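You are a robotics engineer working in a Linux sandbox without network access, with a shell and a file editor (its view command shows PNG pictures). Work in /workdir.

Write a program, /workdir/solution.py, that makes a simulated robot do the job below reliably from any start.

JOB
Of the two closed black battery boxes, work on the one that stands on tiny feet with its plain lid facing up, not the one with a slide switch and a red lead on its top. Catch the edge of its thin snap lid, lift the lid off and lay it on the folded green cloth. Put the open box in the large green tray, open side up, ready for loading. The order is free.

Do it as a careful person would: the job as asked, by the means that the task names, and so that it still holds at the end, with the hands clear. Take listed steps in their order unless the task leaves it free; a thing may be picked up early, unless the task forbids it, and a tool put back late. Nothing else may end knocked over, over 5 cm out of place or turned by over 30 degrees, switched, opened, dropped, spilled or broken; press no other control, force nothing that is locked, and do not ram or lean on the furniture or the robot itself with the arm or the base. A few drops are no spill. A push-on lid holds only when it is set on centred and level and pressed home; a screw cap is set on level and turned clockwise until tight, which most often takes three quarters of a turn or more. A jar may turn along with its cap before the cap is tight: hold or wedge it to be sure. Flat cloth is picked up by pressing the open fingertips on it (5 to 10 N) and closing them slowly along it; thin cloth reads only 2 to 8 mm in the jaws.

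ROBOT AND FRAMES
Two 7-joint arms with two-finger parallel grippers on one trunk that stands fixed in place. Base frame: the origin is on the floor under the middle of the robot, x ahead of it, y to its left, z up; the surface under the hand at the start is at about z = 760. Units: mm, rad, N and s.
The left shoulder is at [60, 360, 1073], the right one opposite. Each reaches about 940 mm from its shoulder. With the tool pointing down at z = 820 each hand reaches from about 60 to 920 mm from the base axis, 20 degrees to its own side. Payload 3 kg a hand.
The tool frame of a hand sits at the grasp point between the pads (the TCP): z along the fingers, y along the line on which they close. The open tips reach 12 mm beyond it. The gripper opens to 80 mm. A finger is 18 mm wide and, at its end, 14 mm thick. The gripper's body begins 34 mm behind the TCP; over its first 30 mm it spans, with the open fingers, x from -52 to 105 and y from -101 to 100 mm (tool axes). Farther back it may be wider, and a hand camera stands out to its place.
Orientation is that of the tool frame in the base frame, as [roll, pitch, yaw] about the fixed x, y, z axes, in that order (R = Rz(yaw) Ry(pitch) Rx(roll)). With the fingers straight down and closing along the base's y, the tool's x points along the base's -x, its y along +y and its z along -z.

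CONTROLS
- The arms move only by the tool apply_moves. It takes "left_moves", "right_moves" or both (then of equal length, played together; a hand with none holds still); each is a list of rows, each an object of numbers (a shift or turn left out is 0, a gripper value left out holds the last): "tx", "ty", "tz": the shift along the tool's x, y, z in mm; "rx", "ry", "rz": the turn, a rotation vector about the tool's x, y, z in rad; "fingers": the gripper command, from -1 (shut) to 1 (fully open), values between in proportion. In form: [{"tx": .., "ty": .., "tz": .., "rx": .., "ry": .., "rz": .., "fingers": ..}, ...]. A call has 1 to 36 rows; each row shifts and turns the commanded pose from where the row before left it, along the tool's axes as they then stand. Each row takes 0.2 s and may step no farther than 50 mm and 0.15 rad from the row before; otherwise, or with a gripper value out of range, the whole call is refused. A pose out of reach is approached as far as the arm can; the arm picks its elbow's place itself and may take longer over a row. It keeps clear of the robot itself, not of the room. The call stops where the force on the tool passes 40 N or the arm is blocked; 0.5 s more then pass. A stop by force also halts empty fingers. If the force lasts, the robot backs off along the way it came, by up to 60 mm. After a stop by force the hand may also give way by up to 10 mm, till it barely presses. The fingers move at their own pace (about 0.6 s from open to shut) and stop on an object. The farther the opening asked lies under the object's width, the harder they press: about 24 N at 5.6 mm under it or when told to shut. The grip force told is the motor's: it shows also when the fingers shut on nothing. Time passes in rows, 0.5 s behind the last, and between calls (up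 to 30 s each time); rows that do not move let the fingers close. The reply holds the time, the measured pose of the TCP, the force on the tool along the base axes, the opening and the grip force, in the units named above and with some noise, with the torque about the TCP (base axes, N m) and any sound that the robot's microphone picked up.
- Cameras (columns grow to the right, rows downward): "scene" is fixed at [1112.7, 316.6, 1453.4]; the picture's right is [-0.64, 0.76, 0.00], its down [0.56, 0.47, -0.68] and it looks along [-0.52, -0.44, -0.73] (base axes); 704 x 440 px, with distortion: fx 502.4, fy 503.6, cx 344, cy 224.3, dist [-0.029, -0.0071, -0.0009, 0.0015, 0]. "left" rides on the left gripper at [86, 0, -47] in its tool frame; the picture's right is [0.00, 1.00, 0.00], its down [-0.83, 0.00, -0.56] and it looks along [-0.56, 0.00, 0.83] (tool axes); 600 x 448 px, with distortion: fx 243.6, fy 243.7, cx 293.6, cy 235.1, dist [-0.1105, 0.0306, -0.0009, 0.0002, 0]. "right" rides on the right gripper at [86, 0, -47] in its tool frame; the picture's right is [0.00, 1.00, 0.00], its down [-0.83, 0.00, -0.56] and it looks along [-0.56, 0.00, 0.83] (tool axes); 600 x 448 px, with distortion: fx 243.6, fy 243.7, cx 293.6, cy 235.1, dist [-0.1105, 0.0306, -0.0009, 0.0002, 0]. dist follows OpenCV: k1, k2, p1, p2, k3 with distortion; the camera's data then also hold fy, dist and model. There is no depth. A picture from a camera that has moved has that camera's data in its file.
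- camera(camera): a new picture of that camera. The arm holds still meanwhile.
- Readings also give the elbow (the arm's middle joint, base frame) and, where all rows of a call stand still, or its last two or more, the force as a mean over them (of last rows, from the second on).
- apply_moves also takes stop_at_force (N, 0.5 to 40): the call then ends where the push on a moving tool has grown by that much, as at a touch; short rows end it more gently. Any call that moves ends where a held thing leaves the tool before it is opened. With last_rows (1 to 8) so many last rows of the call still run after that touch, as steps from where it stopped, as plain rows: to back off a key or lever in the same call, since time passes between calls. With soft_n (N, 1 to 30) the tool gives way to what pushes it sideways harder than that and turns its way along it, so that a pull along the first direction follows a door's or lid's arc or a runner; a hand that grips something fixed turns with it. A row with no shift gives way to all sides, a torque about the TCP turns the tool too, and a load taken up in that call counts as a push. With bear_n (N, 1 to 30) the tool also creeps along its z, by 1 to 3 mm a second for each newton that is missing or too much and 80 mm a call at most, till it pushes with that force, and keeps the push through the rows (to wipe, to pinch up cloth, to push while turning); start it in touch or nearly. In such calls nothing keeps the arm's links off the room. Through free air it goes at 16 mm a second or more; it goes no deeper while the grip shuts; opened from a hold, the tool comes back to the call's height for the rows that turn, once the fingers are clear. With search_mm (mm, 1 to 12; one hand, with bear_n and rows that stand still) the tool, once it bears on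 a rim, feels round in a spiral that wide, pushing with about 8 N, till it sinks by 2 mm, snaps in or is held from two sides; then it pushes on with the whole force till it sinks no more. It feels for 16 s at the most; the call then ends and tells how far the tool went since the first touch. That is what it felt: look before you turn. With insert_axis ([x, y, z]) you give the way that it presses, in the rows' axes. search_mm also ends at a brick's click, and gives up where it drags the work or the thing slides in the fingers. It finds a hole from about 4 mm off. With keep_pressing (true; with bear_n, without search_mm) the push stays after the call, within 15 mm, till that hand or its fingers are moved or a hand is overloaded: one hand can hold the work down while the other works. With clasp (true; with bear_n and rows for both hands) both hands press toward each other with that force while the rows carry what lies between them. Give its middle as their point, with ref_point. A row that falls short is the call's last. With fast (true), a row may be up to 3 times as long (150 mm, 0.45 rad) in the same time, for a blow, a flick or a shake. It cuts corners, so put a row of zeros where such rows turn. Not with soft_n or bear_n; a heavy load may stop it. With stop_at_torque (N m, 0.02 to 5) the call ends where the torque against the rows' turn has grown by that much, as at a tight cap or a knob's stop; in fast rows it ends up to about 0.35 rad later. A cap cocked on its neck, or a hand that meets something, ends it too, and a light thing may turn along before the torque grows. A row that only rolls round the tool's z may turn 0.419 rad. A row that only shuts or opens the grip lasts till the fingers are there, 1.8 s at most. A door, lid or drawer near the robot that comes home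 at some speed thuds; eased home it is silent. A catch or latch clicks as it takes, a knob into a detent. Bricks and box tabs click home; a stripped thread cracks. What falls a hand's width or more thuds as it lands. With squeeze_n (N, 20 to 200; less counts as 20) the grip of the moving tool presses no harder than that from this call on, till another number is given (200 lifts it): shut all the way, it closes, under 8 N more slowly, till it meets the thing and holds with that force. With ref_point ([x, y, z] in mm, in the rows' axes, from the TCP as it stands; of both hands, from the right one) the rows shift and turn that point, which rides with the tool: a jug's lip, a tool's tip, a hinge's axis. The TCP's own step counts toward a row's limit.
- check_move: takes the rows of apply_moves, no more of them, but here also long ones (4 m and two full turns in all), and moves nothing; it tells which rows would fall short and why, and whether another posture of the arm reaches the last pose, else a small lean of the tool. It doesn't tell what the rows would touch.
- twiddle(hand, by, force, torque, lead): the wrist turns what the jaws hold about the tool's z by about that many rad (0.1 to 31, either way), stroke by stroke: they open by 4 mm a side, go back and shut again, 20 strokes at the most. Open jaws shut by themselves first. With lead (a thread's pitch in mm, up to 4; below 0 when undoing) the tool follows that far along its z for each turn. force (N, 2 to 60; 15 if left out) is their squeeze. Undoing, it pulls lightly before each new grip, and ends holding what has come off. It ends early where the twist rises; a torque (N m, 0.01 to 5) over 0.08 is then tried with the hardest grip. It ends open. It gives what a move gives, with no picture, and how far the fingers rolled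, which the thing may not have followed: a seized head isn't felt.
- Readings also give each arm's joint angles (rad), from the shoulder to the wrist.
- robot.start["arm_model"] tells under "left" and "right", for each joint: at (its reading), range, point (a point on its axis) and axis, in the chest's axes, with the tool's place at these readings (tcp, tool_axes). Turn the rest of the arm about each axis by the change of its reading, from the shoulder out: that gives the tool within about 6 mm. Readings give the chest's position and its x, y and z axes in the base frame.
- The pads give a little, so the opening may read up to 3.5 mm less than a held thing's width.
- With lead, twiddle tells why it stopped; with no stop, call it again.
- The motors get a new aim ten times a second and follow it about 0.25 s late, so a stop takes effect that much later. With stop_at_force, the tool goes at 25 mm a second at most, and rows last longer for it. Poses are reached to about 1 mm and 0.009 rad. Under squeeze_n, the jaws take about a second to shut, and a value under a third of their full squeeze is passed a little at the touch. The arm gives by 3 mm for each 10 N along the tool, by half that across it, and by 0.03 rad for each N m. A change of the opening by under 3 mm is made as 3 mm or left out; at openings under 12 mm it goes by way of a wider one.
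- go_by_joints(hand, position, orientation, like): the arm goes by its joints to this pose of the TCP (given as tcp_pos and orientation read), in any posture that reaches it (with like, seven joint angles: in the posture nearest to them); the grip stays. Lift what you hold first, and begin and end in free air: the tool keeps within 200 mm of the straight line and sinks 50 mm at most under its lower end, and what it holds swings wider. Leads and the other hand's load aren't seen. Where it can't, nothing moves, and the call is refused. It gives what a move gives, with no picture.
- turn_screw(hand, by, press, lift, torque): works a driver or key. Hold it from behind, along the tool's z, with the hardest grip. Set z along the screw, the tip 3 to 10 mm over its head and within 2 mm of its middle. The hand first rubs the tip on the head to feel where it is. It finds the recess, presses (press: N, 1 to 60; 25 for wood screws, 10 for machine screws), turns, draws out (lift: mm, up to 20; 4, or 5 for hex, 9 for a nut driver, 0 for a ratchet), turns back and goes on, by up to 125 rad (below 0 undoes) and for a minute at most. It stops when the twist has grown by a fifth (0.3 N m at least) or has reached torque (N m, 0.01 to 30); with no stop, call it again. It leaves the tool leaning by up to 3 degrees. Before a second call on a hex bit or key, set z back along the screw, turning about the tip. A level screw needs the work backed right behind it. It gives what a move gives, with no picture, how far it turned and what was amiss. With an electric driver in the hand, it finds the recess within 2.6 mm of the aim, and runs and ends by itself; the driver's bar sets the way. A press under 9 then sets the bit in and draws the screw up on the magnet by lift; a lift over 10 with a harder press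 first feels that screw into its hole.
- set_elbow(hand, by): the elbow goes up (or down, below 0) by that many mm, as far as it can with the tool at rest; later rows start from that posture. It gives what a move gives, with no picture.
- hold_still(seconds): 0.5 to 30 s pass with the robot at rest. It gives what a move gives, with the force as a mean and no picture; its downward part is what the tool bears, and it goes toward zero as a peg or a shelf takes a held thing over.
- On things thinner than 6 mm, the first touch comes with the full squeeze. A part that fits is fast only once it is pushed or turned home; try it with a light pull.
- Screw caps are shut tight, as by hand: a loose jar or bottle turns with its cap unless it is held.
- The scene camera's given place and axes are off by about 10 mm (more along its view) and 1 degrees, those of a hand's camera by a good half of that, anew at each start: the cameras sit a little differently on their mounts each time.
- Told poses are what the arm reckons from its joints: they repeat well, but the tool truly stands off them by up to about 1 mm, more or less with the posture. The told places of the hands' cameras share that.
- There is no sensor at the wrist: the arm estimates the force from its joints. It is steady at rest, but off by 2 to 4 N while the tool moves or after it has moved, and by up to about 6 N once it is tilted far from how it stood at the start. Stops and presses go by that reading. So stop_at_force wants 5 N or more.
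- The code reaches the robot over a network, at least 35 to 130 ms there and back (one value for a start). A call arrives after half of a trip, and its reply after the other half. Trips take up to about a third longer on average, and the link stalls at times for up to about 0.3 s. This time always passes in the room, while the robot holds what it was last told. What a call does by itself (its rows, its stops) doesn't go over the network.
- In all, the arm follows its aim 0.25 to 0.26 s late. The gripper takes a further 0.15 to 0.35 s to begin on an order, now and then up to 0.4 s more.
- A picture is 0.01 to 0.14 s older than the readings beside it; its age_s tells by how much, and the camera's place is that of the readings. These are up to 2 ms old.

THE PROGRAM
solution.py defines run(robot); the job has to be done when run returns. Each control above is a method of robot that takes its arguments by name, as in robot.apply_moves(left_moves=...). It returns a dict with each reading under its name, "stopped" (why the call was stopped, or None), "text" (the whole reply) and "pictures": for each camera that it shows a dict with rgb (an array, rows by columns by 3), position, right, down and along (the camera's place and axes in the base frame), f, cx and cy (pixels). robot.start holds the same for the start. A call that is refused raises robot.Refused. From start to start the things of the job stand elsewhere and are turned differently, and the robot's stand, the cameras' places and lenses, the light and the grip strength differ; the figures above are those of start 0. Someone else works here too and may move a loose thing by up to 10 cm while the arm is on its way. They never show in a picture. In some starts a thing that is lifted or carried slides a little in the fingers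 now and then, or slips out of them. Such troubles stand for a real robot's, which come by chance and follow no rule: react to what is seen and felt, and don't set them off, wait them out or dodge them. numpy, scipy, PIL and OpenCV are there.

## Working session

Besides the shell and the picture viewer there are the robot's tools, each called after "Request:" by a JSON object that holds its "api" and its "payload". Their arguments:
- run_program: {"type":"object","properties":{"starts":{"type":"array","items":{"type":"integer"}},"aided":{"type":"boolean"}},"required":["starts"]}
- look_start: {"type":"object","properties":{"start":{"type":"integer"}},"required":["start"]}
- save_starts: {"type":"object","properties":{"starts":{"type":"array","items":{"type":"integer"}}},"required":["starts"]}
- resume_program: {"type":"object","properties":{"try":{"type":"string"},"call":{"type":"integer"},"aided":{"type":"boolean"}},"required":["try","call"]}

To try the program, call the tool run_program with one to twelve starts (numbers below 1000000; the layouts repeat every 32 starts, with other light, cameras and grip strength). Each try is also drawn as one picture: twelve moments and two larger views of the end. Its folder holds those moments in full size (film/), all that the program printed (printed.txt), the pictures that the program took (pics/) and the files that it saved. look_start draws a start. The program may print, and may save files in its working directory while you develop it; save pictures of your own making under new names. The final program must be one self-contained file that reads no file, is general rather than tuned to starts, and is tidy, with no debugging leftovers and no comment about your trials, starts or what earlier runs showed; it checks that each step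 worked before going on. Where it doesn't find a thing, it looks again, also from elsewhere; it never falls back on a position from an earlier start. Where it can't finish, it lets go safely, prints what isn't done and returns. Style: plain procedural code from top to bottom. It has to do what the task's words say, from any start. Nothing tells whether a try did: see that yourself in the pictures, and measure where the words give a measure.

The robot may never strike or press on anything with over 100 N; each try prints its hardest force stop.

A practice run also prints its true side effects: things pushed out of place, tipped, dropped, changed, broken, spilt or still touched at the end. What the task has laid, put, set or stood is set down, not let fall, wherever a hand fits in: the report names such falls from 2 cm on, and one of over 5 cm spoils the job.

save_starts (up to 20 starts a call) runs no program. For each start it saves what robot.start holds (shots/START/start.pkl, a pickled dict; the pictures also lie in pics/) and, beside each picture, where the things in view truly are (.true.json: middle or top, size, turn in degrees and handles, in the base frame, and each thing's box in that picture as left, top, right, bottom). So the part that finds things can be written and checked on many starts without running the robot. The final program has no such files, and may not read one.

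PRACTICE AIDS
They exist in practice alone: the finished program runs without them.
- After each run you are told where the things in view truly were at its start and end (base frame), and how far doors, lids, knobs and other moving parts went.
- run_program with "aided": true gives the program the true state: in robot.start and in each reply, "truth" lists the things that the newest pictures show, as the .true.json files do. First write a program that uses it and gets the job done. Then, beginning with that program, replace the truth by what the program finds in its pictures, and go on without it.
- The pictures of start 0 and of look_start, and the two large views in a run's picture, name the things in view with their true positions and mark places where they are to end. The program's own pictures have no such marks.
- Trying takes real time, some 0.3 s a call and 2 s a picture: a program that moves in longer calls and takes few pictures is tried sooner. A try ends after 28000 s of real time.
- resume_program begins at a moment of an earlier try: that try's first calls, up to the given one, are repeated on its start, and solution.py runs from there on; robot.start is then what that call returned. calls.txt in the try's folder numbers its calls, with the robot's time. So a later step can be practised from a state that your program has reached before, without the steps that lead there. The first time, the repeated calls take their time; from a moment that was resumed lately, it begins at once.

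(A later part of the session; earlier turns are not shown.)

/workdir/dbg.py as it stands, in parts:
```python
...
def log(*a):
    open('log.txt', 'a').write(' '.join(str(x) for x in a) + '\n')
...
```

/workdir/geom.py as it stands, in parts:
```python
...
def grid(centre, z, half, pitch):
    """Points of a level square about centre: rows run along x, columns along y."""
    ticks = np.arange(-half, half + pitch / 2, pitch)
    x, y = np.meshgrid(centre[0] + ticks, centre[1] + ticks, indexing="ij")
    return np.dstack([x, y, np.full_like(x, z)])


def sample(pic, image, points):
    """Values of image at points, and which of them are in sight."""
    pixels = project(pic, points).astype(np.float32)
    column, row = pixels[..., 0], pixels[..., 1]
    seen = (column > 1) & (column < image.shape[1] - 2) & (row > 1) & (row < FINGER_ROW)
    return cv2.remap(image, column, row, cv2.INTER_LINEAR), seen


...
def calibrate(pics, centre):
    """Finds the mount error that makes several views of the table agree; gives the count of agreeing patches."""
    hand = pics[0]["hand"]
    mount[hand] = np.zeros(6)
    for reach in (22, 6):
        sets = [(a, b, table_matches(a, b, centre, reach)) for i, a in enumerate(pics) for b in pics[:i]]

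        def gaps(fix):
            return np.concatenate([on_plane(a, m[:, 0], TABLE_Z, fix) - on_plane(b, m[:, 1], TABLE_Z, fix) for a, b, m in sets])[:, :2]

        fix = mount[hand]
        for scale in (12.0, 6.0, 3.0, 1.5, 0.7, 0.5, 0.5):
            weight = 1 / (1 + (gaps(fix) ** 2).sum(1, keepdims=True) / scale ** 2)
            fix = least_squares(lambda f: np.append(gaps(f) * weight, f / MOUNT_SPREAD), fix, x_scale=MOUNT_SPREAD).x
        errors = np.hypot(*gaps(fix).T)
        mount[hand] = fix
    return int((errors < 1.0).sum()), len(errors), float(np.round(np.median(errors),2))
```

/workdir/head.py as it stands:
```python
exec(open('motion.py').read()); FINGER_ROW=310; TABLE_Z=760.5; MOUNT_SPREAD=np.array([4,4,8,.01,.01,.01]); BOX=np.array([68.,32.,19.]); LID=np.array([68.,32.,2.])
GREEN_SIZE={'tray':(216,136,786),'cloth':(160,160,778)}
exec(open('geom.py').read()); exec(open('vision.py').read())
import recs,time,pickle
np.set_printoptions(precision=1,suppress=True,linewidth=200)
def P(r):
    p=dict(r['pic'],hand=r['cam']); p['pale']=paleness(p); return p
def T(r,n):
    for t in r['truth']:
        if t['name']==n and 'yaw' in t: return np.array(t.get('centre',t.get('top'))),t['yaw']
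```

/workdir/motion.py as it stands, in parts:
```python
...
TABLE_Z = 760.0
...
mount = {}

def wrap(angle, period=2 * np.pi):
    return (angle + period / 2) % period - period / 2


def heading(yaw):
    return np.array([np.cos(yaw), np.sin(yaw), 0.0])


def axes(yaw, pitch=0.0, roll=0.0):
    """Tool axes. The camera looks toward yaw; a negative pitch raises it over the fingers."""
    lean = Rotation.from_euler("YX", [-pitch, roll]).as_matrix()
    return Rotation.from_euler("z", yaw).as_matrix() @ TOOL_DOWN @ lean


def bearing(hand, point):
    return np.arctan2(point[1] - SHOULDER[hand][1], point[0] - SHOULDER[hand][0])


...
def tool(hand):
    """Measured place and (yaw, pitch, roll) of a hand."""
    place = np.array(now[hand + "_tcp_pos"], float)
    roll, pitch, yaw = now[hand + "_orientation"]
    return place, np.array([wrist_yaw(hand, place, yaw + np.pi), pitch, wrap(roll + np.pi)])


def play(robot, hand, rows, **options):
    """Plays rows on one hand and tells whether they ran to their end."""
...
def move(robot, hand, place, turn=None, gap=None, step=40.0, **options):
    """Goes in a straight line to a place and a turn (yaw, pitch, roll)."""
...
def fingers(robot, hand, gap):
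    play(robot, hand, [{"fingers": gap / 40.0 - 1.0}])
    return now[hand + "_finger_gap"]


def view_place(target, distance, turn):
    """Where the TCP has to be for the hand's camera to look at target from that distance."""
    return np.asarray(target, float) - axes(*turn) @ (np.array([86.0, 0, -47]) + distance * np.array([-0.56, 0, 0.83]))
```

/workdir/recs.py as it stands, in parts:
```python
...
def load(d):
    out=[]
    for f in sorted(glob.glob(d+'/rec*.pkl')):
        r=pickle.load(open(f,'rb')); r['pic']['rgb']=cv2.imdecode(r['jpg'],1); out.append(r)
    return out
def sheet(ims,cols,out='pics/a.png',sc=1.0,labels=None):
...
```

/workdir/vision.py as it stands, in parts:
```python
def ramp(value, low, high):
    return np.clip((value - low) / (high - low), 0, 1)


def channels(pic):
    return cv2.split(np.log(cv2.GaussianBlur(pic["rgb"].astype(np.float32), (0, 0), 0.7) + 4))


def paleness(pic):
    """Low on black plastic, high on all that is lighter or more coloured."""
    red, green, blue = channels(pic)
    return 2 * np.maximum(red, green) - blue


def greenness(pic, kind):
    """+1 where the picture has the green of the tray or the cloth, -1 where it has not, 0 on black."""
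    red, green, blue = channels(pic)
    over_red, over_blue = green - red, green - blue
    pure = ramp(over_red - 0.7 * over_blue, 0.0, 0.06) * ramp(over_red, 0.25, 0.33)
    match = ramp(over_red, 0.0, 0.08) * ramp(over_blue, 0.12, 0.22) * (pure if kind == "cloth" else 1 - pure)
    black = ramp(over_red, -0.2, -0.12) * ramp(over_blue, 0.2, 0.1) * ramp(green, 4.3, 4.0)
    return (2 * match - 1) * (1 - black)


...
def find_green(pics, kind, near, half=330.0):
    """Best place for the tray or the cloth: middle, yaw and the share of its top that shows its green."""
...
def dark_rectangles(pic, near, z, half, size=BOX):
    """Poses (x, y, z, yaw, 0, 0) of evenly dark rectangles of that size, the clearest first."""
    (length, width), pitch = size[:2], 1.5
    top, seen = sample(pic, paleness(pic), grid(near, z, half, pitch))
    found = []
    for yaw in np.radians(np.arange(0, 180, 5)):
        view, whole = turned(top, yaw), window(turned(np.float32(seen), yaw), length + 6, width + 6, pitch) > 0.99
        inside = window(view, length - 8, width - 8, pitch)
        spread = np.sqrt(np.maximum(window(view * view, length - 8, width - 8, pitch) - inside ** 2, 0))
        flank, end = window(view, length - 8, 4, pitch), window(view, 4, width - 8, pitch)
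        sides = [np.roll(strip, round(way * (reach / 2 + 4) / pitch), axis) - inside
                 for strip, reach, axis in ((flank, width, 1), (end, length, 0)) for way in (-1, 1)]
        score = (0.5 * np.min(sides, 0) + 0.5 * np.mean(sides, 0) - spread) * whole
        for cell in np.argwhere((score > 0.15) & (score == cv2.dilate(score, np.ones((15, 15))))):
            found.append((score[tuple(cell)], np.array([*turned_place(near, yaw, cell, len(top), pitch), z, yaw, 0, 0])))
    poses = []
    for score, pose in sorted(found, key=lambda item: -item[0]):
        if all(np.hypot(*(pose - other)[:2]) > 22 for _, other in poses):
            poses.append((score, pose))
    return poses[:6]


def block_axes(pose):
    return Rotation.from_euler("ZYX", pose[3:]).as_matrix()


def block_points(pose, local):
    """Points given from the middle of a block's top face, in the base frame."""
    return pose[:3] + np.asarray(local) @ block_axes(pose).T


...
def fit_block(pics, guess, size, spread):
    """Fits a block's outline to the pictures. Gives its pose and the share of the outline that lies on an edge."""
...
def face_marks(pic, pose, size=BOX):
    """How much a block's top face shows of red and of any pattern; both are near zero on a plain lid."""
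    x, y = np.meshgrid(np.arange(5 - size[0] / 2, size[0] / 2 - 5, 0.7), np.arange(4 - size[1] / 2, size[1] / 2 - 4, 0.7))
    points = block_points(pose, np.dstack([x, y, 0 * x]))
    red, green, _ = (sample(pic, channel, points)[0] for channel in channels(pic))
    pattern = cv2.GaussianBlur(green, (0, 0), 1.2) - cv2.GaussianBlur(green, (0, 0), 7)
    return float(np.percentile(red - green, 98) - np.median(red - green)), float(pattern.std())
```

```bash
cd /workdir && cat > t_vis.py <<'E'
exec(open('head.py').read())
ims=[]
for s,k in ((0,6),(5,6),(2,14),(0,20),(1,18),(5,-1)):
    R=recs.load(f'runs/011_start{s}'); p=P(R[k])
    a,b=greenness(p,'tray'),greenness(p,'cloth')
    ims+= [p['rgb'], np.uint8(np.dstack([(a+1)*127,(b+1)*127,(b+1)*127]))]
recs.sheet(ims,4,sc=0.55)
E
python3 t_vis.py
```

```text
(no output)
```

View /workdir/pics/a.png

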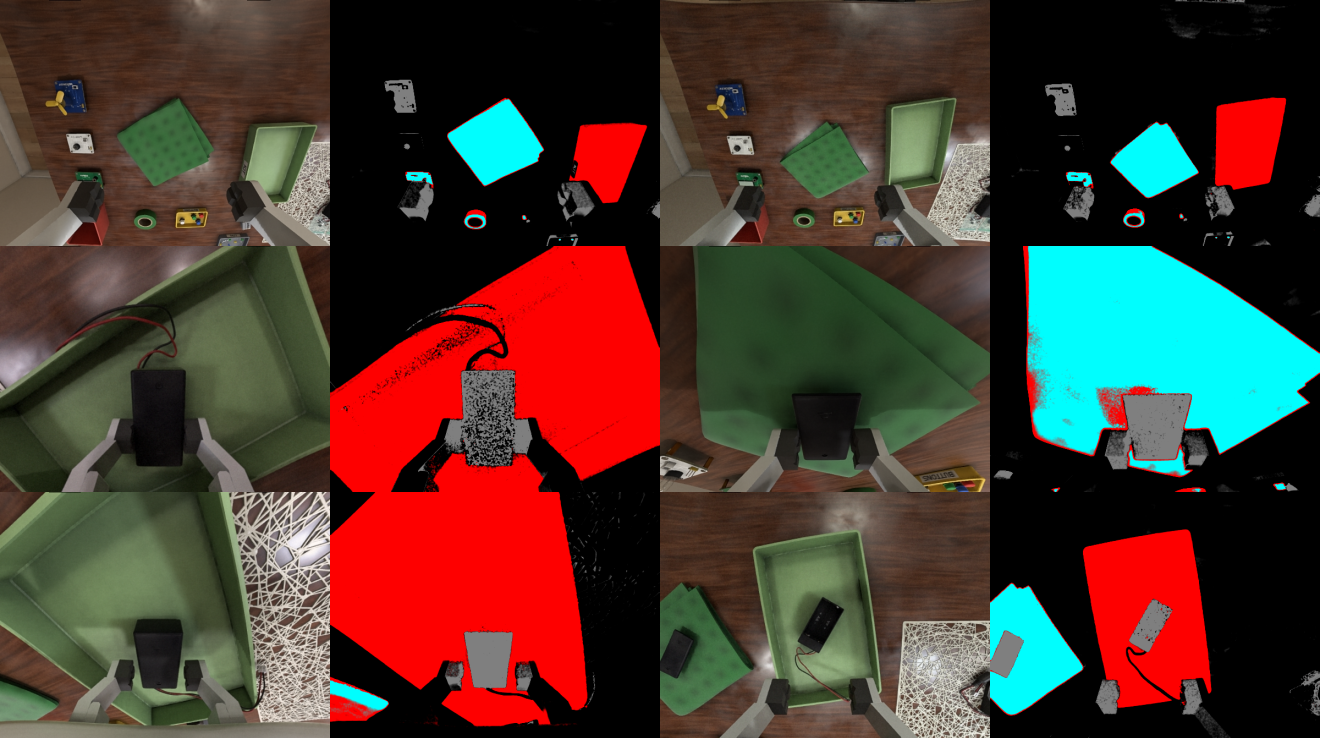

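```bash
cd /workdir && cat > t_cast.py <<'E'
exec(open('head.py').read())
import json
FINGER_ROW=440
for s in range(32):
    S=pickle.load(open(f'shots/{s}/start.pkl','rb')); o=[]
    tr=json.load(open(f'shots/{s}/pics/000_scene.true.json')) if 0 else None
    import glob
    items={}
    for f in glob.glob(f'shots/{s}/**/*.true.json',recursive=True):
        j=json.load(open(f)); j=j if isinstance(j,list) else j.get('things',j)
        for t in j:
            if 'yaw' in t: items[t['name']]=t
    for h in ('left','right'):
        p=dict(S['pictures'][h],hand=h); r,g,b=channels(p)
        f=np.concatenate([np.dstack([g,g-r,g-b])[400:425,95:125].reshape(-1,3),np.dstack([g,g-r,g-b])[400:425,470:500].reshape(-1,3)])
        o.append(h[0]+' fin '+str(np.round(np.median(f,0)[1:],2).tolist()))
        for n,z,hh in (('kit tray',762,35),('folded cleaning cloth',780,35)):
            if n in items:
                c=items[n].get('top',items[n].get('centre')); v,seen=sample(p,np.dstack([g,g-r,g-b]),grid(c,z,hh,3.))
                seen&=v[...,1]>0
                if seen.mean()>0.6: o.append(n[:4]+str(np.round(np.median(v[seen],0).astype(float)[1:],2).tolist()))
    print(s,*o, S['pictures']['left']['f'],S['pictures']['right']['f'])
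E
sed -i 's/np.round(np.median(f,0)\[1:\],2)/np.round(np.median(f,0).astype(float)[1:],2)/' t_cast.py; python3 t_cast.py | tr -d ' '
```

```text
0lfin[-0.02,0.06]kit[0.15,0.33]rfin[-0.03,0.03]kit[0.15,0.32]fold[0.55,0.53]243.6243.6
1lfin[-0.02,0.01]kit[0.18,0.27]rfin[-0.08,0.09]kit[0.14,0.29]fold[0.47,0.45]243.6243.6
2lfin[-0.12,0.06]rfin[-0.05,0.03]kit[0.14,0.3]fold[0.52,0.48]243.6243.6
3lfin[-0.02,0.07]kit[0.18,0.3]rfin[-0.04,0.07]kit[0.16,0.28]fold[0.55,0.49]243.6243.6
4lfin[-0.08,0.1]kit[0.15,0.36]rfin[-0.07,0.11]kit[0.16,0.33]fold[0.54,0.5]243.6243.6
5lfin[-0.11,0.15]kit[0.11,0.38]rfin[-0.01,0.06]kit[0.17,0.31]fold[0.49,0.46]243.6243.6
6lfin[-0.09,0.17]rfin[-0.02,0.05]kit[0.16,0.32]fold[0.53,0.52]243.6243.6
7lfin[-0.1,0.09]kit[0.13,0.39]rfin[-0.06,0.06]kit[0.14,0.3]fold[0.49,0.49]243.6243.6
8lfin[-0.11,0.09]rfin[-0.09,0.05]kit[0.1,0.3]fold[0.43,0.47]243.6243.6
9lfin[-0.18,0.17]kit[0.09,0.4]rfin[-0.09,0.11]kit[0.14,0.31]fold[0.52,0.5]243.6243.6
10lfin[-0.06,0.12]kit[0.17,0.32]rfin[0.0,0.03]kit[0.2,0.28]fold[0.56,0.45]243.6243.6
11lfin[-0.03,0.09]kit[0.18,0.31]rfin[-0.06,0.09]kit[0.14,0.29]fold[0.49,0.47]243.6243.6
12lfin[-0.07,0.07]rfin[0.01,-0.02]kit[0.17,0.26]fold[0.51,0.43]243.6243.6
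13lfin[-0.03,0.06]kit[0.17,0.35]rfin[-0.03,0.08]kit[0.16,0.31]fold[0.51,0.48]243.6243.6
14lfin[-0.01,0.04]kit[0.19,0.35]rfin[-0.04,-0.01]kit[0.14,0.26]fold[0.51,0.43]243.6243.6
15lfin[-0.07,0.1]kit[0.13,0.35]rfin[-0.11,0.13]kit[0.11,0.34]fold[0.51,0.57]243.6243.6
16lfin[-0.12,0.13]kit[0.17,0.3]rfin[-0.15,0.16]kit[0.13,0.32]fold[0.51,0.53]243.6243.6
17lfin[-0.1,0.13]kit[0.18,0.31]rfin[0.0,0.04]kit[0.19,0.28]fold[0.56,0.47]243.6243.6
18lfin[-0.05,0.08]kit[0.16,0.34]rfin[-0.08,0.14]kit[0.15,0.32]fold[0.49,0.5]243.6243.6
19lfin[-0.09,0.12]kit[0.17,0.38]rfin[-0.01,0.07]kit[0.18,0.29]fold[0.54,0.47]243.6243.6
20lfin[-0.08,0.1]kit[0.17,0.3]rfin[-0.08,0.1]kit[0.13,0.31]fold[0.47,0.47]243.6243.6
21lfin[-0.06,0.06]kit[0.11,0.32]rfin[-0.09,0.09]kit[0.12,0.3]fold[0.48,0.48]243.6243.6
22lfin[-0.09,0.11]kit[0.11,0.37]rfin[-0.04,0.05]kit[0.15,0.33]fold[0.52,0.51]243.6243.6
23lfin[-0.05,0.1]rfin[-0.09,0.14]kit[0.14,0.34]fold[0.48,0.49]243.6243.6
24lfin[0.01,0.0]kit[0.2,0.29]rfin[-0.04,0.03]kit[0.13,0.31]fold[0.5,0.5]243.6243.6
25lfin[-0.07,0.15]kit[0.17,0.4]rfin[-0.01,0.03]kit[0.15,0.34]fold[0.51,0.52]243.6243.6
26lfin[-0.07,0.08]kit[0.15,0.3]rfin[-0.07,0.1]kit[0.13,0.32]fold[0.53,0.56]243.6243.6
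27lfin[-0.02,0.05]kit[0.16,0.37]rfin[-0.02,0.03]kit[0.14,0.33]fold[0.54,0.54]243.6243.6
28lfin[-0.06,0.07]kit[0.16,0.32]rfin[-0.08,0.11]kit[0.12,0.31]fold[0.44,0.46]243.6243.6
29lfin[0.04,0.04]rfin[-0.02,0.07]kit[0.17,0.3]fold[0.54,0.48]243.6243.6
30lfin[-0.18,0.15]kit[0.11,0.34]rfin[0.0,0.0]kit[0.2,0.22]fold[0.53,0.36]243.6243.6
31lfin[-0.03,0.07]kit[0.16,0.34]rfin[-0.07,0.12]kit[0.16,0.34]fold[0.54,0.52]243.6243.6
```

```bash
cd /workdir && python3 - <<'E'
s=open('vision.py').read()
s=s.replace("match = ramp(over_red, 0.0, 0.08) * ramp(over_blue, 0.12, 0.22) *","match = ramp(over_red, -0.03, 0.04) * ramp(over_red + over_blue, 0.2, 0.3) *")
s=s.replace("black = ramp(over_red, -0.2, -0.12) * ramp(over_blue, 0.2, 0.1) * ramp(green, 4.3, 4.0)","black = ramp(over_red, -0.28, -0.2) * ramp(over_red + over_blue, 0.3, 0.2) * ramp(green, 4.3, 4.0)")
open('vision.py','w').write(s)
E
cat > t_open.py <<'E'
exec(open('head.py').read())
M=pickle.load(open('mounts011.pkl','rb')); ims=[]
for s in (0,1,2,3,5,6):
    R=recs.load(f'runs/011_start{s}'); mount.update(M[s]); print('start',s)
    for name,ks,size,z in (('footed battery box',[15],BOX,781),('footed battery box',[16,17],BOX,781),('footed battery box',[-1],BOX,779),('footed battery box lid',[-2],LID,781),('footed battery box lid',[-1,-2,-3],LID,781)):
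        t=T(R[ks[0]],name) or T(R[ks[-1]],name)
        if t is None: continue
        b,y=t; ps=[P(R[k]) for k in ks]
        c=dark_rectangles(ps[0],b[:2],z,90)
        for sc,q in c[:2]:
            f,sh=fit_block(ps,q,size,[10,10,8,.2,.2,.2] if len(ks)>1 else [10,10,.3,.2,.005,.005])
            print('   ',name[15:],ks,round(float(sc),2),f[:3]-b,round(float(wrap(np.degrees(f[3])-y-90,180)),1),np.degrees(f[4:]),round(sh,2),np.round(face_marks(ps[0],f),3).tolist())
        if ks in([-1],[-2]):
            im,_=sample(ps[0],ps[0]['rgb'],grid(b,z,50,0.4)); ims.append((255*(im/255)**0.5).astype(np.uint8))
recs.sheet(ims,6,sc=0.9)
E
python3 t_open.py
```

```text
start 0
    box [16, 17] 1.13 [ 0.5 -0.1  9.8] -0.3 [-1.2 -1.5] 0.88 [0.019, 0.031]
    box [-1] 1.1 [ 1.1 -0.3  8. ] -0.1 [ 0. -0.] 1.0 [0.091, 0.315]
    box lid [-2] 1.03 [-0.2  0.3  0. ] -0.0 [-0. -0.] 1.0 [0.031, 0.043]
    box lid [-1, -2, -3] 0.75 [-0.5  0.5  1.8] -0.2 [-0.7  1. ] 0.99 [0.031, 0.058]
start 1
    box [15] 0.34 [ 8.4 -6.4 10. ] -0.2 [-0.  0.] 0.7 [0.026, 0.115]
    box [16, 17] 1.02 [ 0.9 -1.2 11.9] 0.0 [-4.2 -0.9] 0.93 [0.024, 0.032]
    box [-1] 1.34 [ 0.1 -0.2  8. ] 0.4 [ 0. -0.] 1.0 [0.07, 0.244]
    box lid [-2] 1.05 [ 0.3 -0.6  0. ] 0.5 [-0. -0.] 1.0 [0.037, 0.044]
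start 2
    box [15] 0.32 [ 7.1 -4.1 10. ] 0.0 [-0. -0.] 0.59 [0.075, 0.127]
    box [16, 17] 0.94 [-0.5 -0.5 13.6] 0.4 [-4.2 -3.4] 0.93 [0.014, 0.028]
    box [-1] 1.49 [-0.5  0.4  8. ] -0.2 [ 0. -0.] 1.0 [0.051, 0.22]
    box lid [-2] 1.07 [-0.8 -0.1  0. ] 0.3 [-0. -0.] 1.0 [0.024, 0.042]
start 3
    box [15] 0.54 [ 6.5 -4.  10. ] 0.2 [-0.  0.] 0.65 [0.026, 0.116]
    box [16, 17] 1.04 [ 0.2  0.2 11. ] 0.3 [-4.2 -0.8] 0.92 [0.015, 0.027]
    box [-1] 1.21 [-0.4  0.9  8. ] -0.4 [-0.  0.] 0.94 [0.047, 0.246]
    box [-1] 0.48 [36.9 25.1  8. ] -28.8 [-0. -0.] 0.43 [0.019, 0.08]
    box lid [-2] 1.13 [-37.5 -27.   18. ] 22.7 [-0.  0.] 0.73 [0.078, 0.328]
    box lid [-1, -2, -3] 1.22 [-37.5 -25.2  17.8] 27.3 [-1.8  8.4] 0.71 [0.048, 0.244]
    box lid [-1, -2, -3] 0.48 [ 0.4  1.1 -1.2] -0.0 [ 0.2 -3. ] 0.76 [0.019, 0.036]
start 5
    box [15] 0.17 [ 8.3 -6.  10. ] 0.2 [-0.  0.] 0.63 [0.045, 0.118]
    box [16, 17] 1.03 [ 1.6 -0.9 12.2] -0.2 [-3.6 -1.7] 0.92 [0.029, 0.033]
    box [-1] 1.6 [ 0.6 -0.3  8. ] 0.2 [-0. -0.] 1.0 [0.118, 0.216]
    box lid [-2] 1.13 [ 0.2 -0.4  0. ] 0.6 [-0. -0.] 1.0 [0.056, 0.053]
start 6
    box [15] 0.79 [ 0.   0.2 10. ] -0.2 [-0.  0.] 1.0 [0.028, 0.041]
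    box [16, 17] 1.05 [ 1.  -0.3 12.6] -0.1 [-2.4 -0.6] 0.92 [0.024, 0.03]
    box [-1] 1.19 [0.9 0.2 8. ] -0.0 [ 0. -0.] 0.89 [0.117, 0.323]
    box lid [-2] 1.09 [ 0.8 -0.2  0. ] -0.2 [-0.  0.] 1.0 [0.033, 0.041]
    box lid [-1, -2, -3] 0.92 [ 0.8 -0.4  0.1] -0.4 [-0.7  0.4] 1.0 [0.037, 0.053]
```

View /workdir/pics/a.png

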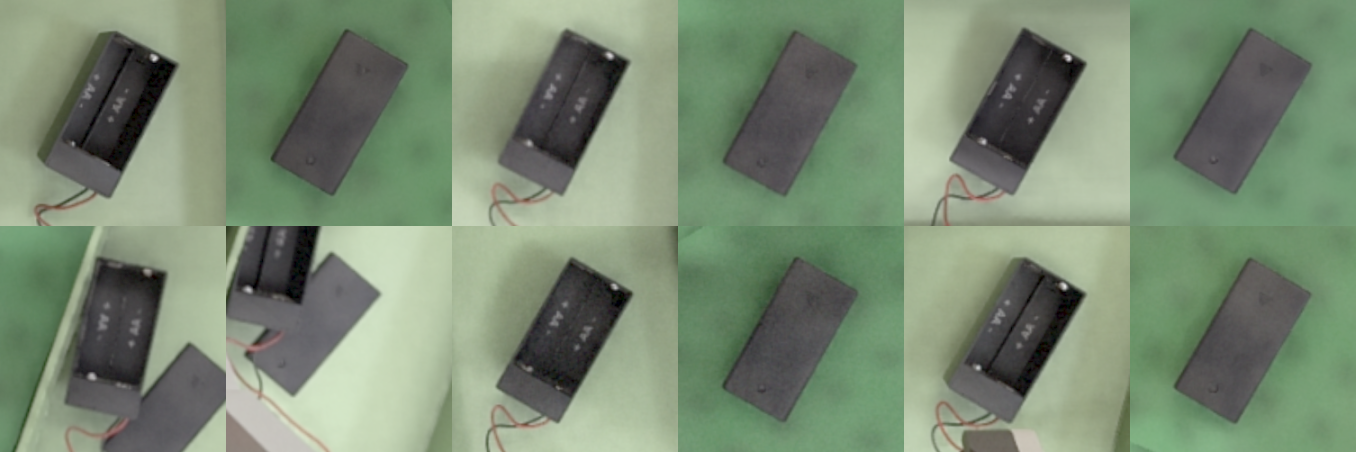

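```bash
cd /workdir && python3 - <<'E'
m=open('motion.py').read()
m=m[:m.index('def view_place')].rstrip()+'\n'
a=m.index('TABLE_Z'); b=m.index('def wrap')
m=m[:a]+'''TABLE_Z = 760.5
CLEAR_Z = 835.0
TIP = 12.0
BOX = np.array([68.0, 32.0, 19.0])
LID = np.array([68.0, 32.0, 2.0])
GREEN_SIZE = {"tray": (216, 136, TABLE_Z + 26), "cloth": (140, 140, TABLE_Z + 18)}
FINGER_ROW = 310
CAMERA = np.array([86.0, 0.0, -47.0])
CAMERA_TILT = np.radians(34)
MOUNT_SPREAD = np.array([4, 4, 8, 0.01, 0.01, 0.01])
FREE_FIT = np.array([10, 10, 10, 0.2, 0.2, 0.2])
LEVEL_FIT = np.array([10, 10, 0.3, 0.2, 0.005, 0.005])
TOOL_DOWN = np.diag([-1.0, 1.0, -1.0])
LEAN = np.radians(-25)
SHOULDER = {"left": np.array([60.0, 360.0, 1073.0]), "right": np.array([60.0, -360.0, 1073.0])}
YAW_MIDDLE = {"left": np.radians(-67), "right": np.radians(67)}
VIEW_TURN = {"left": (np.radians(-184), LEAN), "right": (0.0, np.radians(-10))}
REST = {"left": [540.0, 330.0, 1000.0], "right": [500.0, -500.0, 1000.0]}
SURVEY = {"right": [(600, -160, 255, -40, -10), (580, -200, 280, 30, -30), (630, -220, 265, 110, -15), (560, -380, 285, 0, -15)],
          "left": [(680, 170, 240, 0, -22), (720, 210, 250, -90, -20), (840, 170, 205, -180, -25), (790, 100, 240, -180, -28)]}
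LOOKOUTS = [(780, 130), (650, -50), (620, -330), (620, 280), (800, -150), (450, 0), (850, 330), (700, -520)]

now = {}
mount = {}
places = {}


'''+m[b:]
open('motion.py','w').write(m)
g=open('geom.py').read()
g=g.replace("return int((errors < 1.0).sum()), len(errors), float(np.round(np.median(errors),2))","return int((errors < 1.0).sum())")
g=g.replace("        errors = np.hypot(*gaps(fix).T)\n        mount[hand] = fix\n    return int((errors < 1.0).sum())","        mount[hand] = fix\n    return int((np.hypot(*gaps(fix).T) < 1.0).sum())")
open('geom.py','w').write(g)
v=open('vision.py').read()
v=v.replace("""        if all(np.hypot(*(pose - other)[:2]) > 22 for _, other in poses):
            poses.append((score, pose))""","""        if all(np.hypot(*(pose - other)[:2]) > 22 for other in poses):
            poses.append(pose)""").replace("for score, pose in sorted(","for _, pose in sorted(")
open('vision.py','w').write(v)
E
cat > job.py <<'E'


def apart(a, b):
    return np.hypot(a[0] - b[0], a[1] - b[1])


def overreach(hand, place, turn):
    """How far beyond the arm's length the wrist would have to go."""
    along, out = axes(*turn)[:, 2], heading(bearing(hand, place))
    out = out - (out @ along) * along
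    return np.linalg.norm(place - 207 * along - 88 * out / np.linalg.norm(out) - SHOULDER[hand]) - 712


def rise(robot, hand):
    here = tool(hand)[0]
    if here[2] < CLEAR_Z - 3:
        move(robot, hand, [*here[:2], CLEAR_Z], step=15)


def travel(robot, hand, place, turn, gap=None):
    """Takes an empty hand over the top of everything to a place, with the other hand out of its way."""
    other = "left" if hand == "right" else "right"
    if apart(tool(other)[0], place) < 330 and apart(tool(other)[0], REST[other]) > 20:
        rest(robot, other)
    rise(robot, hand)
    if not move(robot, hand, place, turn, gap):
        rise(robot, hand)
        move(robot, hand, place, turn, gap)


def rest(robot, hand):
    rise(robot, hand)
    move(robot, hand, REST[hand], VIEW_TURN[hand])


def look(robot, hand):
    now.update(robot.camera(camera=hand))
    pic = dict(now["pictures"][hand], hand=hand)
    pic["pale"] = paleness(pic)
    return pic


def view(robot, hand, target, height, turn=None, aside=0.0):
    """Takes a picture of target from that height over the table, or from as near as the arm gets."""
    turn = VIEW_TURN[hand] if turn is None else turn
    back = height * np.tan(CAMERA_TILT + turn[1] - np.radians(10))
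    eye = [*target[:2], TABLE_Z + height] - back * heading(turn[0]) + aside * heading(turn[0] + np.pi / 2)
    place = eye - axes(*turn) @ CAMERA
    while overreach(hand, place, turn) > -10:
        place = place - 10 * heading(bearing(hand, place))
    travel(robot, hand, place, turn)
    return look(robot, hand)


def hand_for(point):
    return "right" if apart(point, SHOULDER["right"]) < min(770, apart(point, SHOULDER["left"]) + 150) else "left"


def survey(robot, hand):
    """Looks over the table from several sides and calibrates the hand's camera on these pictures."""
    pics = []
    for shift in (0, 60):
        pics += [view(robot, hand, (x + shift, y + shift), height, np.radians(turn)) for x, y, height, *turn in SURVEY[hand]]
        if calibrate(pics, np.mean(SURVEY[hand], 0)[:2] + [40, 40]) > 100:
            return pics
    raise RuntimeError(f"the {hand} camera could not be calibrated")


def locate_green(robot, kind, pics, near):
    """Finds the tray or the cloth in pics, or else by looking from other places."""
    for spot in [near, *LOOKOUTS, None]:
        found = find_green(pics, kind, near)
        if 0.1 < found["share"] < 0.6:
            found = find_green([view(robot, hand_for(found["at"]), found["at"], 290)], kind, found["at"])
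        if found["share"] > 0.45:
            places[kind] = found
            return
        if spot is not None:
            pics, near = [view(robot, hand_for(spot), spot, 290)], spot
    raise RuntimeError(f"the green {kind} was not found")


def follow_green(pic, kind):
    """Brings the place of the tray or the cloth up to date; tells whether it is still where it was."""
    old, found = places[kind], find_green([pic], kind, places[kind]["at"], 260)
    if found["share"] > 0.05:
        places[kind] = found
    return found["share"] > 0.2 and apart(found["at"], old["at"]) < 15


def lies_on(kind, pose, margin):
    """Whether all corners of the box or the lid lie that far inside the tray's or the cloth's outline."""
    corners = block_points(pose, [[x * BOX[0] / 2, y * BOX[1] / 2, 0] for x in (-1, 1) for y in (-1, 1)])
    local = (corners - [*places[kind]["at"], 0]) @ Rotation.from_euler("z", places[kind]["yaw"]).as_matrix()
    return bool((np.abs(local[:, :2]) < np.array(GREEN_SIZE[kind][:2]) / 2 - margin).all())


def inspect(robot, near):
    """Looks closely at a place from two sides. Lists the black things there as (kind, pose), nearest first."""
    pics = [view(robot, hand_for(near), near, 175, aside=aside) for aside in (-55, 55)]
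    fits = []
    for pic in pics:
        for z, sizes in ((TABLE_Z + 20, (BOX, LID)), (TABLE_Z + 3, (LID,))):
            fits += [(*fit_block(pics, guess, size, FREE_FIT), size) for guess in dark_rectangles(pic, near, z, 180) for size in sizes]
    things = []
    for pose, share, size in sorted(fits, key=lambda fit: -fit[1] - 0.05 * (fit[2] is BOX)):
        if share < 0.6 or not -3 < pose[2] - TABLE_Z < 45 or any(apart(pose, other) < 20 for _, other in things):
            continue
        red, pattern = np.min([face_marks(pic, pose) for pic in pics], 0)
        if red > 0.22:
            kind = "other"
        elif pattern > 0.13:
            kind = "open" if size is BOX else "other"
        else:
            kind = "lid" if size is LID or lies_on("cloth", pose, 0) else "closed"
        log("  thing", kind, np.round(pose[:3], 1), np.round(np.degrees(pose[3:]), 1), round(share, 2), size[2], round(red, 2), round(pattern, 2))
        things.append((kind, pose))
    return sorted(things, key=lambda thing: apart(thing[1], near))


def seek(robot, kinds, near):
    """Finds a black thing of one of these kinds, first at near and then by looking about. Gives (kind, pose)."""
    spots = [near]
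    for lookout in [near, *LOOKOUTS, None]:
        for spot in spots:
            for kind, pose in inspect(robot, spot):
                if kind in kinds and all(apart(pose, other) > 15 for other in places["others"]):
                    return kind, pose
        if lookout is not None:
            pic = view(robot, hand_for(lookout), lookout, 260)
            spots = [pose for pose in dark_rectangles(pic, lookout, TABLE_Z + 12, 280)[:3]
                     if all(apart(pose, other) > 15 for other in places["others"])]
    raise RuntimeError("the " + ("lid" if "lid" in kinds else "battery box") + " was not found")


def pick_out_box(pics):
    """Tells the box with the plain lid from the other black things, whose places are kept. Gives its rough place."""
    plain, places["others"] = [], []
    for pic in pics:
        for guess in dark_rectangles(pic, LOOKOUTS[0], TABLE_Z + 20, 280):
            pose, share = fit_block([pic], guess, BOX, LEVEL_FIT)
            red, pattern = face_marks(pic, pose)
            if share > 0.6 and red < 0.15 and pattern < 0.1:
                plain.append((red + pattern - share / 10, pose))
            else:
                places["others"].append(pose)
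    near = min(plain, key=lambda item: item[0])[1] if plain else LOOKOUTS[0]
    places["others"] = [pose for pose in places["others"] if apart(pose, near) > 25]
    return near


def grip_yaw(hand, pose):
    """The yaw that puts the jaws across the thing: the left camera on its far side, the right one on its near side."""
    middle = bearing(hand, pose) + np.radians(-147 if hand == "left" else -5)
    return middle + wrap(pose[3] - middle, np.pi)


def hover(robot, hand, pose, size, offset, turn, gap):
    """Brings the open hand over a thing and looks again. Gives the thing's pose, or None if it has gone."""
    travel(robot, hand, pose[:3] + offset, turn, gap)
    fresh, share = fit_block([look(robot, hand)], pose, size, LEVEL_FIT)
    log("  hover", np.round(fresh[:3], 1), np.round(np.degrees(fresh[3:]), 1), round(share, 2))
    return fresh if share > 0.55 and apart(fresh, pose) < 6 else None


def holding(hand):
    return BOX[1] - 4 < now[hand + "_finger_gap"] < BOX[1] + 5


def lower(robot, hand, z):
    """Lowers the hand gently until it touches, which is expected with the TCP at z."""
    (x, y, _), turn = tool(hand)
    move(robot, hand, [x, y, z + 10], turn, step=5, stop_at_force=8)
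    for _ in range(2):
        if tool(hand)[0][2] > z + 3:
            move(robot, hand, [x, y, z - 6], turn, step=1.5, stop_at_force=5)
    return tool(hand)[0][2]


def let_go(robot, hand):
    fingers(robot, hand, 43)
    rise(robot, hand)


def carry(robot, hand, kind, offset, turn):
    """Carries the held thing low over the tray or the cloth, following it if it was moved. Tells whether it arrived."""
    for _ in range(5):
        goal = [*places[kind]["at"], 0] + offset
        while overreach(hand, goal, turn) > 0:
            goal = goal - 5 * heading(bearing(hand, goal))
        if not (move(robot, hand, goal, turn, step=20) and holding(hand)):
            return False
        if follow_green(look(robot, hand), kind):
            return holding(hand) and apart(goal - offset, places[kind]["at"]) < 45
    return False


def move_box(robot, pose):
    """Grips the box by its long sides and stands it in the middle of the tray. Gives the place where it should be."""
    hand = "left" if hand_for(pose) == "left" else "right"
    yaw = grip_yaw(hand, pose)
    lean, shift, end_yaw = (LEAN, 10, np.radians(150)) if hand == "left" else (0.0, 0, np.radians(-30))
    slope = np.arcsin(block_axes(pose)[:, 2] @ heading(yaw))
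    grip_pitch, carry_pitch = lean + max(slope, 0), lean + max(-slope, 0)
    offset = shift * heading(yaw) - BOX[2] / 2 * block_axes(pose)[:, 2] + [0, 0, BOX[2] / 2 + 1]
    pose = hover(robot, hand, pose, BOX, offset + [0, 0, 40 if hand == "left" else 65], (yaw, grip_pitch), 42 + 20 * abs(pose[5]))
    if pose is None:
        return
    turn, grip = (grip_yaw(hand, pose), grip_pitch), pose[:3] + offset
    move(robot, hand, grip + [0, 0, 30], turn, step=15)
    if not move(robot, hand, grip, turn, step=6, stop_at_force=8) and tool(hand)[0][2] > grip[2] + 4:
        rise(robot, hand)
        return
    fingers(robot, hand, 0)
    above = np.array([*grip[:2], TABLE_Z + 61.5])
    side = heading(turn[0] + np.pi / 2) * np.sign(heading(turn[0] + np.pi / 2)[:2] @ (places["tray"]["at"] - grip[:2]))
    arrived = holding(hand) and move(robot, hand, above, (turn[0], carry_pitch), step=10)
    if arrived and apart(grip, places["tray"]["at"]) > 180:
        arrived = move(robot, hand, above + 110 * side, step=20)
    arrived = arrived and carry(robot, hand, "tray", shift * heading(end_yaw) + [0, 0, above[2]], (end_yaw, carry_pitch))
    places["box"] = tool(hand)[0]
    if arrived or holding(hand):
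        lower(robot, hand, TABLE_Z + 21.5)
    let_go(robot, hand)


def settle(robot, hand, place, turn):
    """Brings the TCP's height to within about a tenth of a millimetre."""
    move(robot, hand, place, turn, step=3)
    for _ in range(10):
        here, lean = tool(hand)
        if abs(here[2] - place[2]) < 0.11:
            return
        move(robot, hand, here + 0.7 * (place - here), lean + 0.5 * wrap(np.array([*turn, 0]) - lean))


def box_end(pic, middle, yaw):
    """How far from middle the box's outline ends on the camera's side, measured on the tray's floor."""
    reach, across = np.meshgrid(np.arange(5, 60, 0.5), np.arange(-10, 11, 2))
    points = [*middle[:2], TABLE_Z + 3] - reach[..., None] * heading(yaw) + across[..., None] * heading(yaw + np.pi / 2)
    profile = np.median(sample(pic, pic["pale"], points)[0], 0)
    return reach[0, 1 + np.argmax(profile > (profile[:20].mean() + np.median(profile[-30:])) / 2 + 0.1) - 1]


def lift_lid(robot, pose):
    """Feels for the lid's top, catches its edges with the fingertips and lifts it. Tells whether the hand has it."""
    hand = "right"
    pose = hover(robot, hand, pose, BOX, [0, 0, 68], (grip_yaw(hand, pose), 0), 42)
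    if pose is None:
        return False
    turn, (x, y, top) = (grip_yaw(hand, pose), 0), pose[:3]
    move(robot, hand, [x, y, top + TIP + 9], turn, gap=15, step=15)
    for _ in range(2):
        if tool(hand)[0][2] > top + TIP + 3:
            move(robot, hand, [x, y, top + TIP - 6], turn, step=0.6, stop_at_force=5)
    for push in (12, 4):
        play(robot, hand, [{}] * 8, bear_n=push)
    touch = tool(hand)[0][2]
    move(robot, hand, [x, y, touch + 6], turn)
    depth = 2.1
    for _ in range(5 if abs(touch - TIP - top) < 5 else 0):
        fingers(robot, hand, 42)
        settle(robot, hand, np.array([x, y, touch - depth]), turn)
        z = tool(hand)[0][2]
        gap = fingers(robot, hand, 0)
        log("  pinch", round(touch, 1), round(touch - z, 2), round(touch - tool(hand)[0][2], 2), gap, now["sounds"])
        if holding(hand):
            end = box_end(look(robot, hand), pose, turn[0])
            for lift in (7, 26):
                move(robot, hand, [x, y, touch - depth + lift], turn, step=3)
                moved = box_end(look(robot, hand), pose, turn[0]) - end
                log("  lift", lift, end, moved, now["right_finger_gap"])
                if abs(moved) > 2 or not holding(hand):
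                    break
            else:
                return True
            move(robot, hand, [x, y, touch - depth + 0.5], turn, step=2, stop_at_force=8)
        depth += 0.2 if gap < 32.05 else -0.25
    let_go(robot, hand)
    return False


def pick_lid(robot, pose):
    """Takes up the loose lid by its edges, with the fingertips on the surface beside it."""
    hand = "right"
    pose = hover(robot, hand, pose, LID, [0, 0, 75], (grip_yaw(hand, pose), 0), 42)
    if pose is None:
        return False
    turn, (x, y, top) = (grip_yaw(hand, pose), 0), pose[:3]
    move(robot, hand, [x, y, TABLE_Z + 48], turn, step=15)
    if lower(robot, hand, top + TIP - 3) < top + TIP + 3:
        play(robot, hand, [{}] * 6, bear_n=2)
        fingers(robot, hand, 0)
        if holding(hand) and move(robot, hand, [x, y, TABLE_Z + 56], turn, step=5) and holding(hand):
            return True
    let_go(robot, hand)
    return False


def lay_lid(robot):
    """Lays the held lid in the middle of the cloth."""
    hand = "right"
    (_, _, z), turn = tool(hand)
    arrived = carry(robot, hand, "cloth", np.array([0, 0, z]), (turn[0], 0))
    places["lid"] = tool(hand)[0]
    if arrived or holding(hand):
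        lower(robot, hand, TABLE_Z + 32)
    let_go(robot, hand)


def work(robot):
    pics = survey(robot, "right")
    locate_green(robot, "tray", pics, (620, -150))
    locate_green(robot, "cloth", pics, (620, -330))
    rest(robot, "right")
    places["box"] = pick_out_box(survey(robot, "left")[-2:])
    log("  mount", *[np.round(mount[h] * [1, 1, 1, 57, 57, 57], 1) for h in mount], places)
    for _ in range(12):
        kind, box = seek(robot, ("closed", "open"), places["box"])
        places["box"] = box
        if apart(box, places["tray"]["at"]) < 200:
            locate_green(robot, "tray", [view(robot, "right", places["tray"]["at"], 260)], places["tray"]["at"])
        if not (lies_on("tray", box, 2) and box[2] < TABLE_Z + 27 and np.hypot(*box[4:]) < np.radians(12)):
            move_box(robot, box)
        elif kind == "closed":
            if lift_lid(robot, box):
                lay_lid(robot)
        else:
            _, lid = seek(robot, ("lid",), places.get("lid", box))
            places["lid"] = lid
            locate_green(robot, "cloth", [view(robot, "right", places["cloth"]["at"], 260)], places["cloth"]["at"])
            if lies_on("cloth", lid, 0):
                return
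            if pick_lid(robot, lid):
                lay_lid(robot)
    raise RuntimeError("too many tries")


def run(robot):
    now.update(robot.start)
    try:
        work(robot)
        print("Done: the open box stands in the tray and its lid lies on the cloth.")
    except (RuntimeError, robot.Refused) as trouble:
        print("Not done:", trouble)
    for hand in ("left", "right"):
        rest(robot, hand)
E
cat > build.sh <<'E'
cat motion.py geom.py vision.py job.py dbg.py > solution.py; python3 -c "import ast;ast.parse(open('solution.py').read())"
E
chmod +x build.sh; ./build.sh; cat logs.sh
```

```text
#!/bin/bash
n=$(ls runs | tail -1 | cut -c1-3)
for d in runs/${n}_*; do echo $d; sed 's/battery //g' $d/log.txt | tail -${1:-100}; [ -n "$2" ] && ls $d/pics | grep png | tr '\n' ' '; echo; done
```

Request:
{"api": "run_program", "payload": {"starts": [7], "aided": true}}

```text
start 7: the program ran to its end; ended at 207 s after 147 calls; force stops 0; side effects: none; picture: runs/012_start7/film.png
truly, at the start (base frame, mm): footed battery box middle [814.0, 173.0, 770.0], turned -94.0 degrees; folded cleaning cloth middle [601.0, -346.0, 770.0], turned -113.0 degrees; kit tray top [583.0, -90.0, 763.0], turned -90.0 degrees; kit tray middle [583.0, -90.0, 775.0], turned -90.0 degrees; purple nine volt battery middle [697.0, 266.0, 769.0], turned -89.0 degrees; alkaline battery middle [698.0, 289.0, 768.0], turned 3.0 degrees; alkaline battery middle [698.0, 303.0, 768.0], turned 3.0 degrees; red battery lead middle [715.0, 202.0, 771.0]; black battery lead middle [717.0, 204.0, 770.0]; barrel plug middle [700.0, 153.0, 766.0], turned 107.0 degrees; red jumper wire middle [665.0, 362.0, 762.0]; red jumper wire middle [679.0, 364.0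, 762.0]; flat battery box middle [739.0, 227.0, 771.0], turned 86.0 degrees; flat battery box lid middle [739.0, 227.0, 762.0], turned 86.0 degrees; nine volt holder middle [734.0, 175.0, 771.0], turned -99.0 degrees; microphone board middle [747.0, 301.0, 766.0], turned -90.0 degrees
truly, at the end (base frame, mm): footed battery box middle [585.0, -88.0, 771.0], turned -121.0 degrees; folded cleaning cloth middle [601.0, -346.0, 770.0], turned -113.0 degrees; kit tray top [583.0, -90.0, 763.0], turned -90.0 degrees; propeller middle [508.0, -516.0, 804.0], turned to 0.0 degrees (shut 0.0, open 360.0); motor module middle [500.0, -510.0, 780.0], turned -90.0 degrees; lamp module middle [600.0, -510.0, 775.0], turned -90.0 degrees; red jumper wire middle [665.0, 362.0, 762.0]; red jumper pin middle [650.0, 421.0, 763.0], turned 106.0 degrees; black jumper pin middle [680.0, 360.0, 763.0], turned -73.0 degrees; red jumper wire middle [679.0, 364.0, 762.0]; black jumper wire middle [670.0, 403.0, 762.0]; orange jumper pin middle [687.0, 356.0, 763.0], turned -91.0 degrees; alkaline battery middle [698.0, 303.0, 768.0], turned 3.0 degrees; alkaline battery middle [698.0, 289.0, 768.0], turned 3.0 degrees; green jumper pin middle [692.0, 362.0, 763.0], turned -82.0 degrees; purple nine volt battery middle [697.0, 266.0, 769.0], turned -89.0 degrees
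truly, parts that move: red button cap slides from 0 (shut) to 0 (open) mm: -0 at the start, -0 to -0 on the way, -0 at the end; green button cap slides from 0 (shut) to 0 (open) mm: -0 at the start, -0 to -0 on the way, -0 at the end; blue button cap slides from 0 (shut) to 0 (open) mm: -0 at the start, -0 to -0 on the way, -0 at the end; propeller turns from 0 (shut) to 360 (open) degrees: 0 at the start, 0 to 0 on the way, 0 at the end; yellow button cap slides from 0 (shut) to 0 (open) mm: -0 at the start, -0 to -0 on the way, -0 at the end; flat battery box switch slides from -3 (shut) to 0 (open) mm: -0 at the start, -0 to -0 on the way, -0 at the end; gas sensor trimmer turns from -120 (shut) to 120 (open) degrees: -0 at the start, -0 to -0 on the way, -0 at the end; white button cap slides from 0 (shut) to 0 (open) mm: -0 at the start, -0 to -0 on the way, -0 at the end
Not done: the battery box was not found
```

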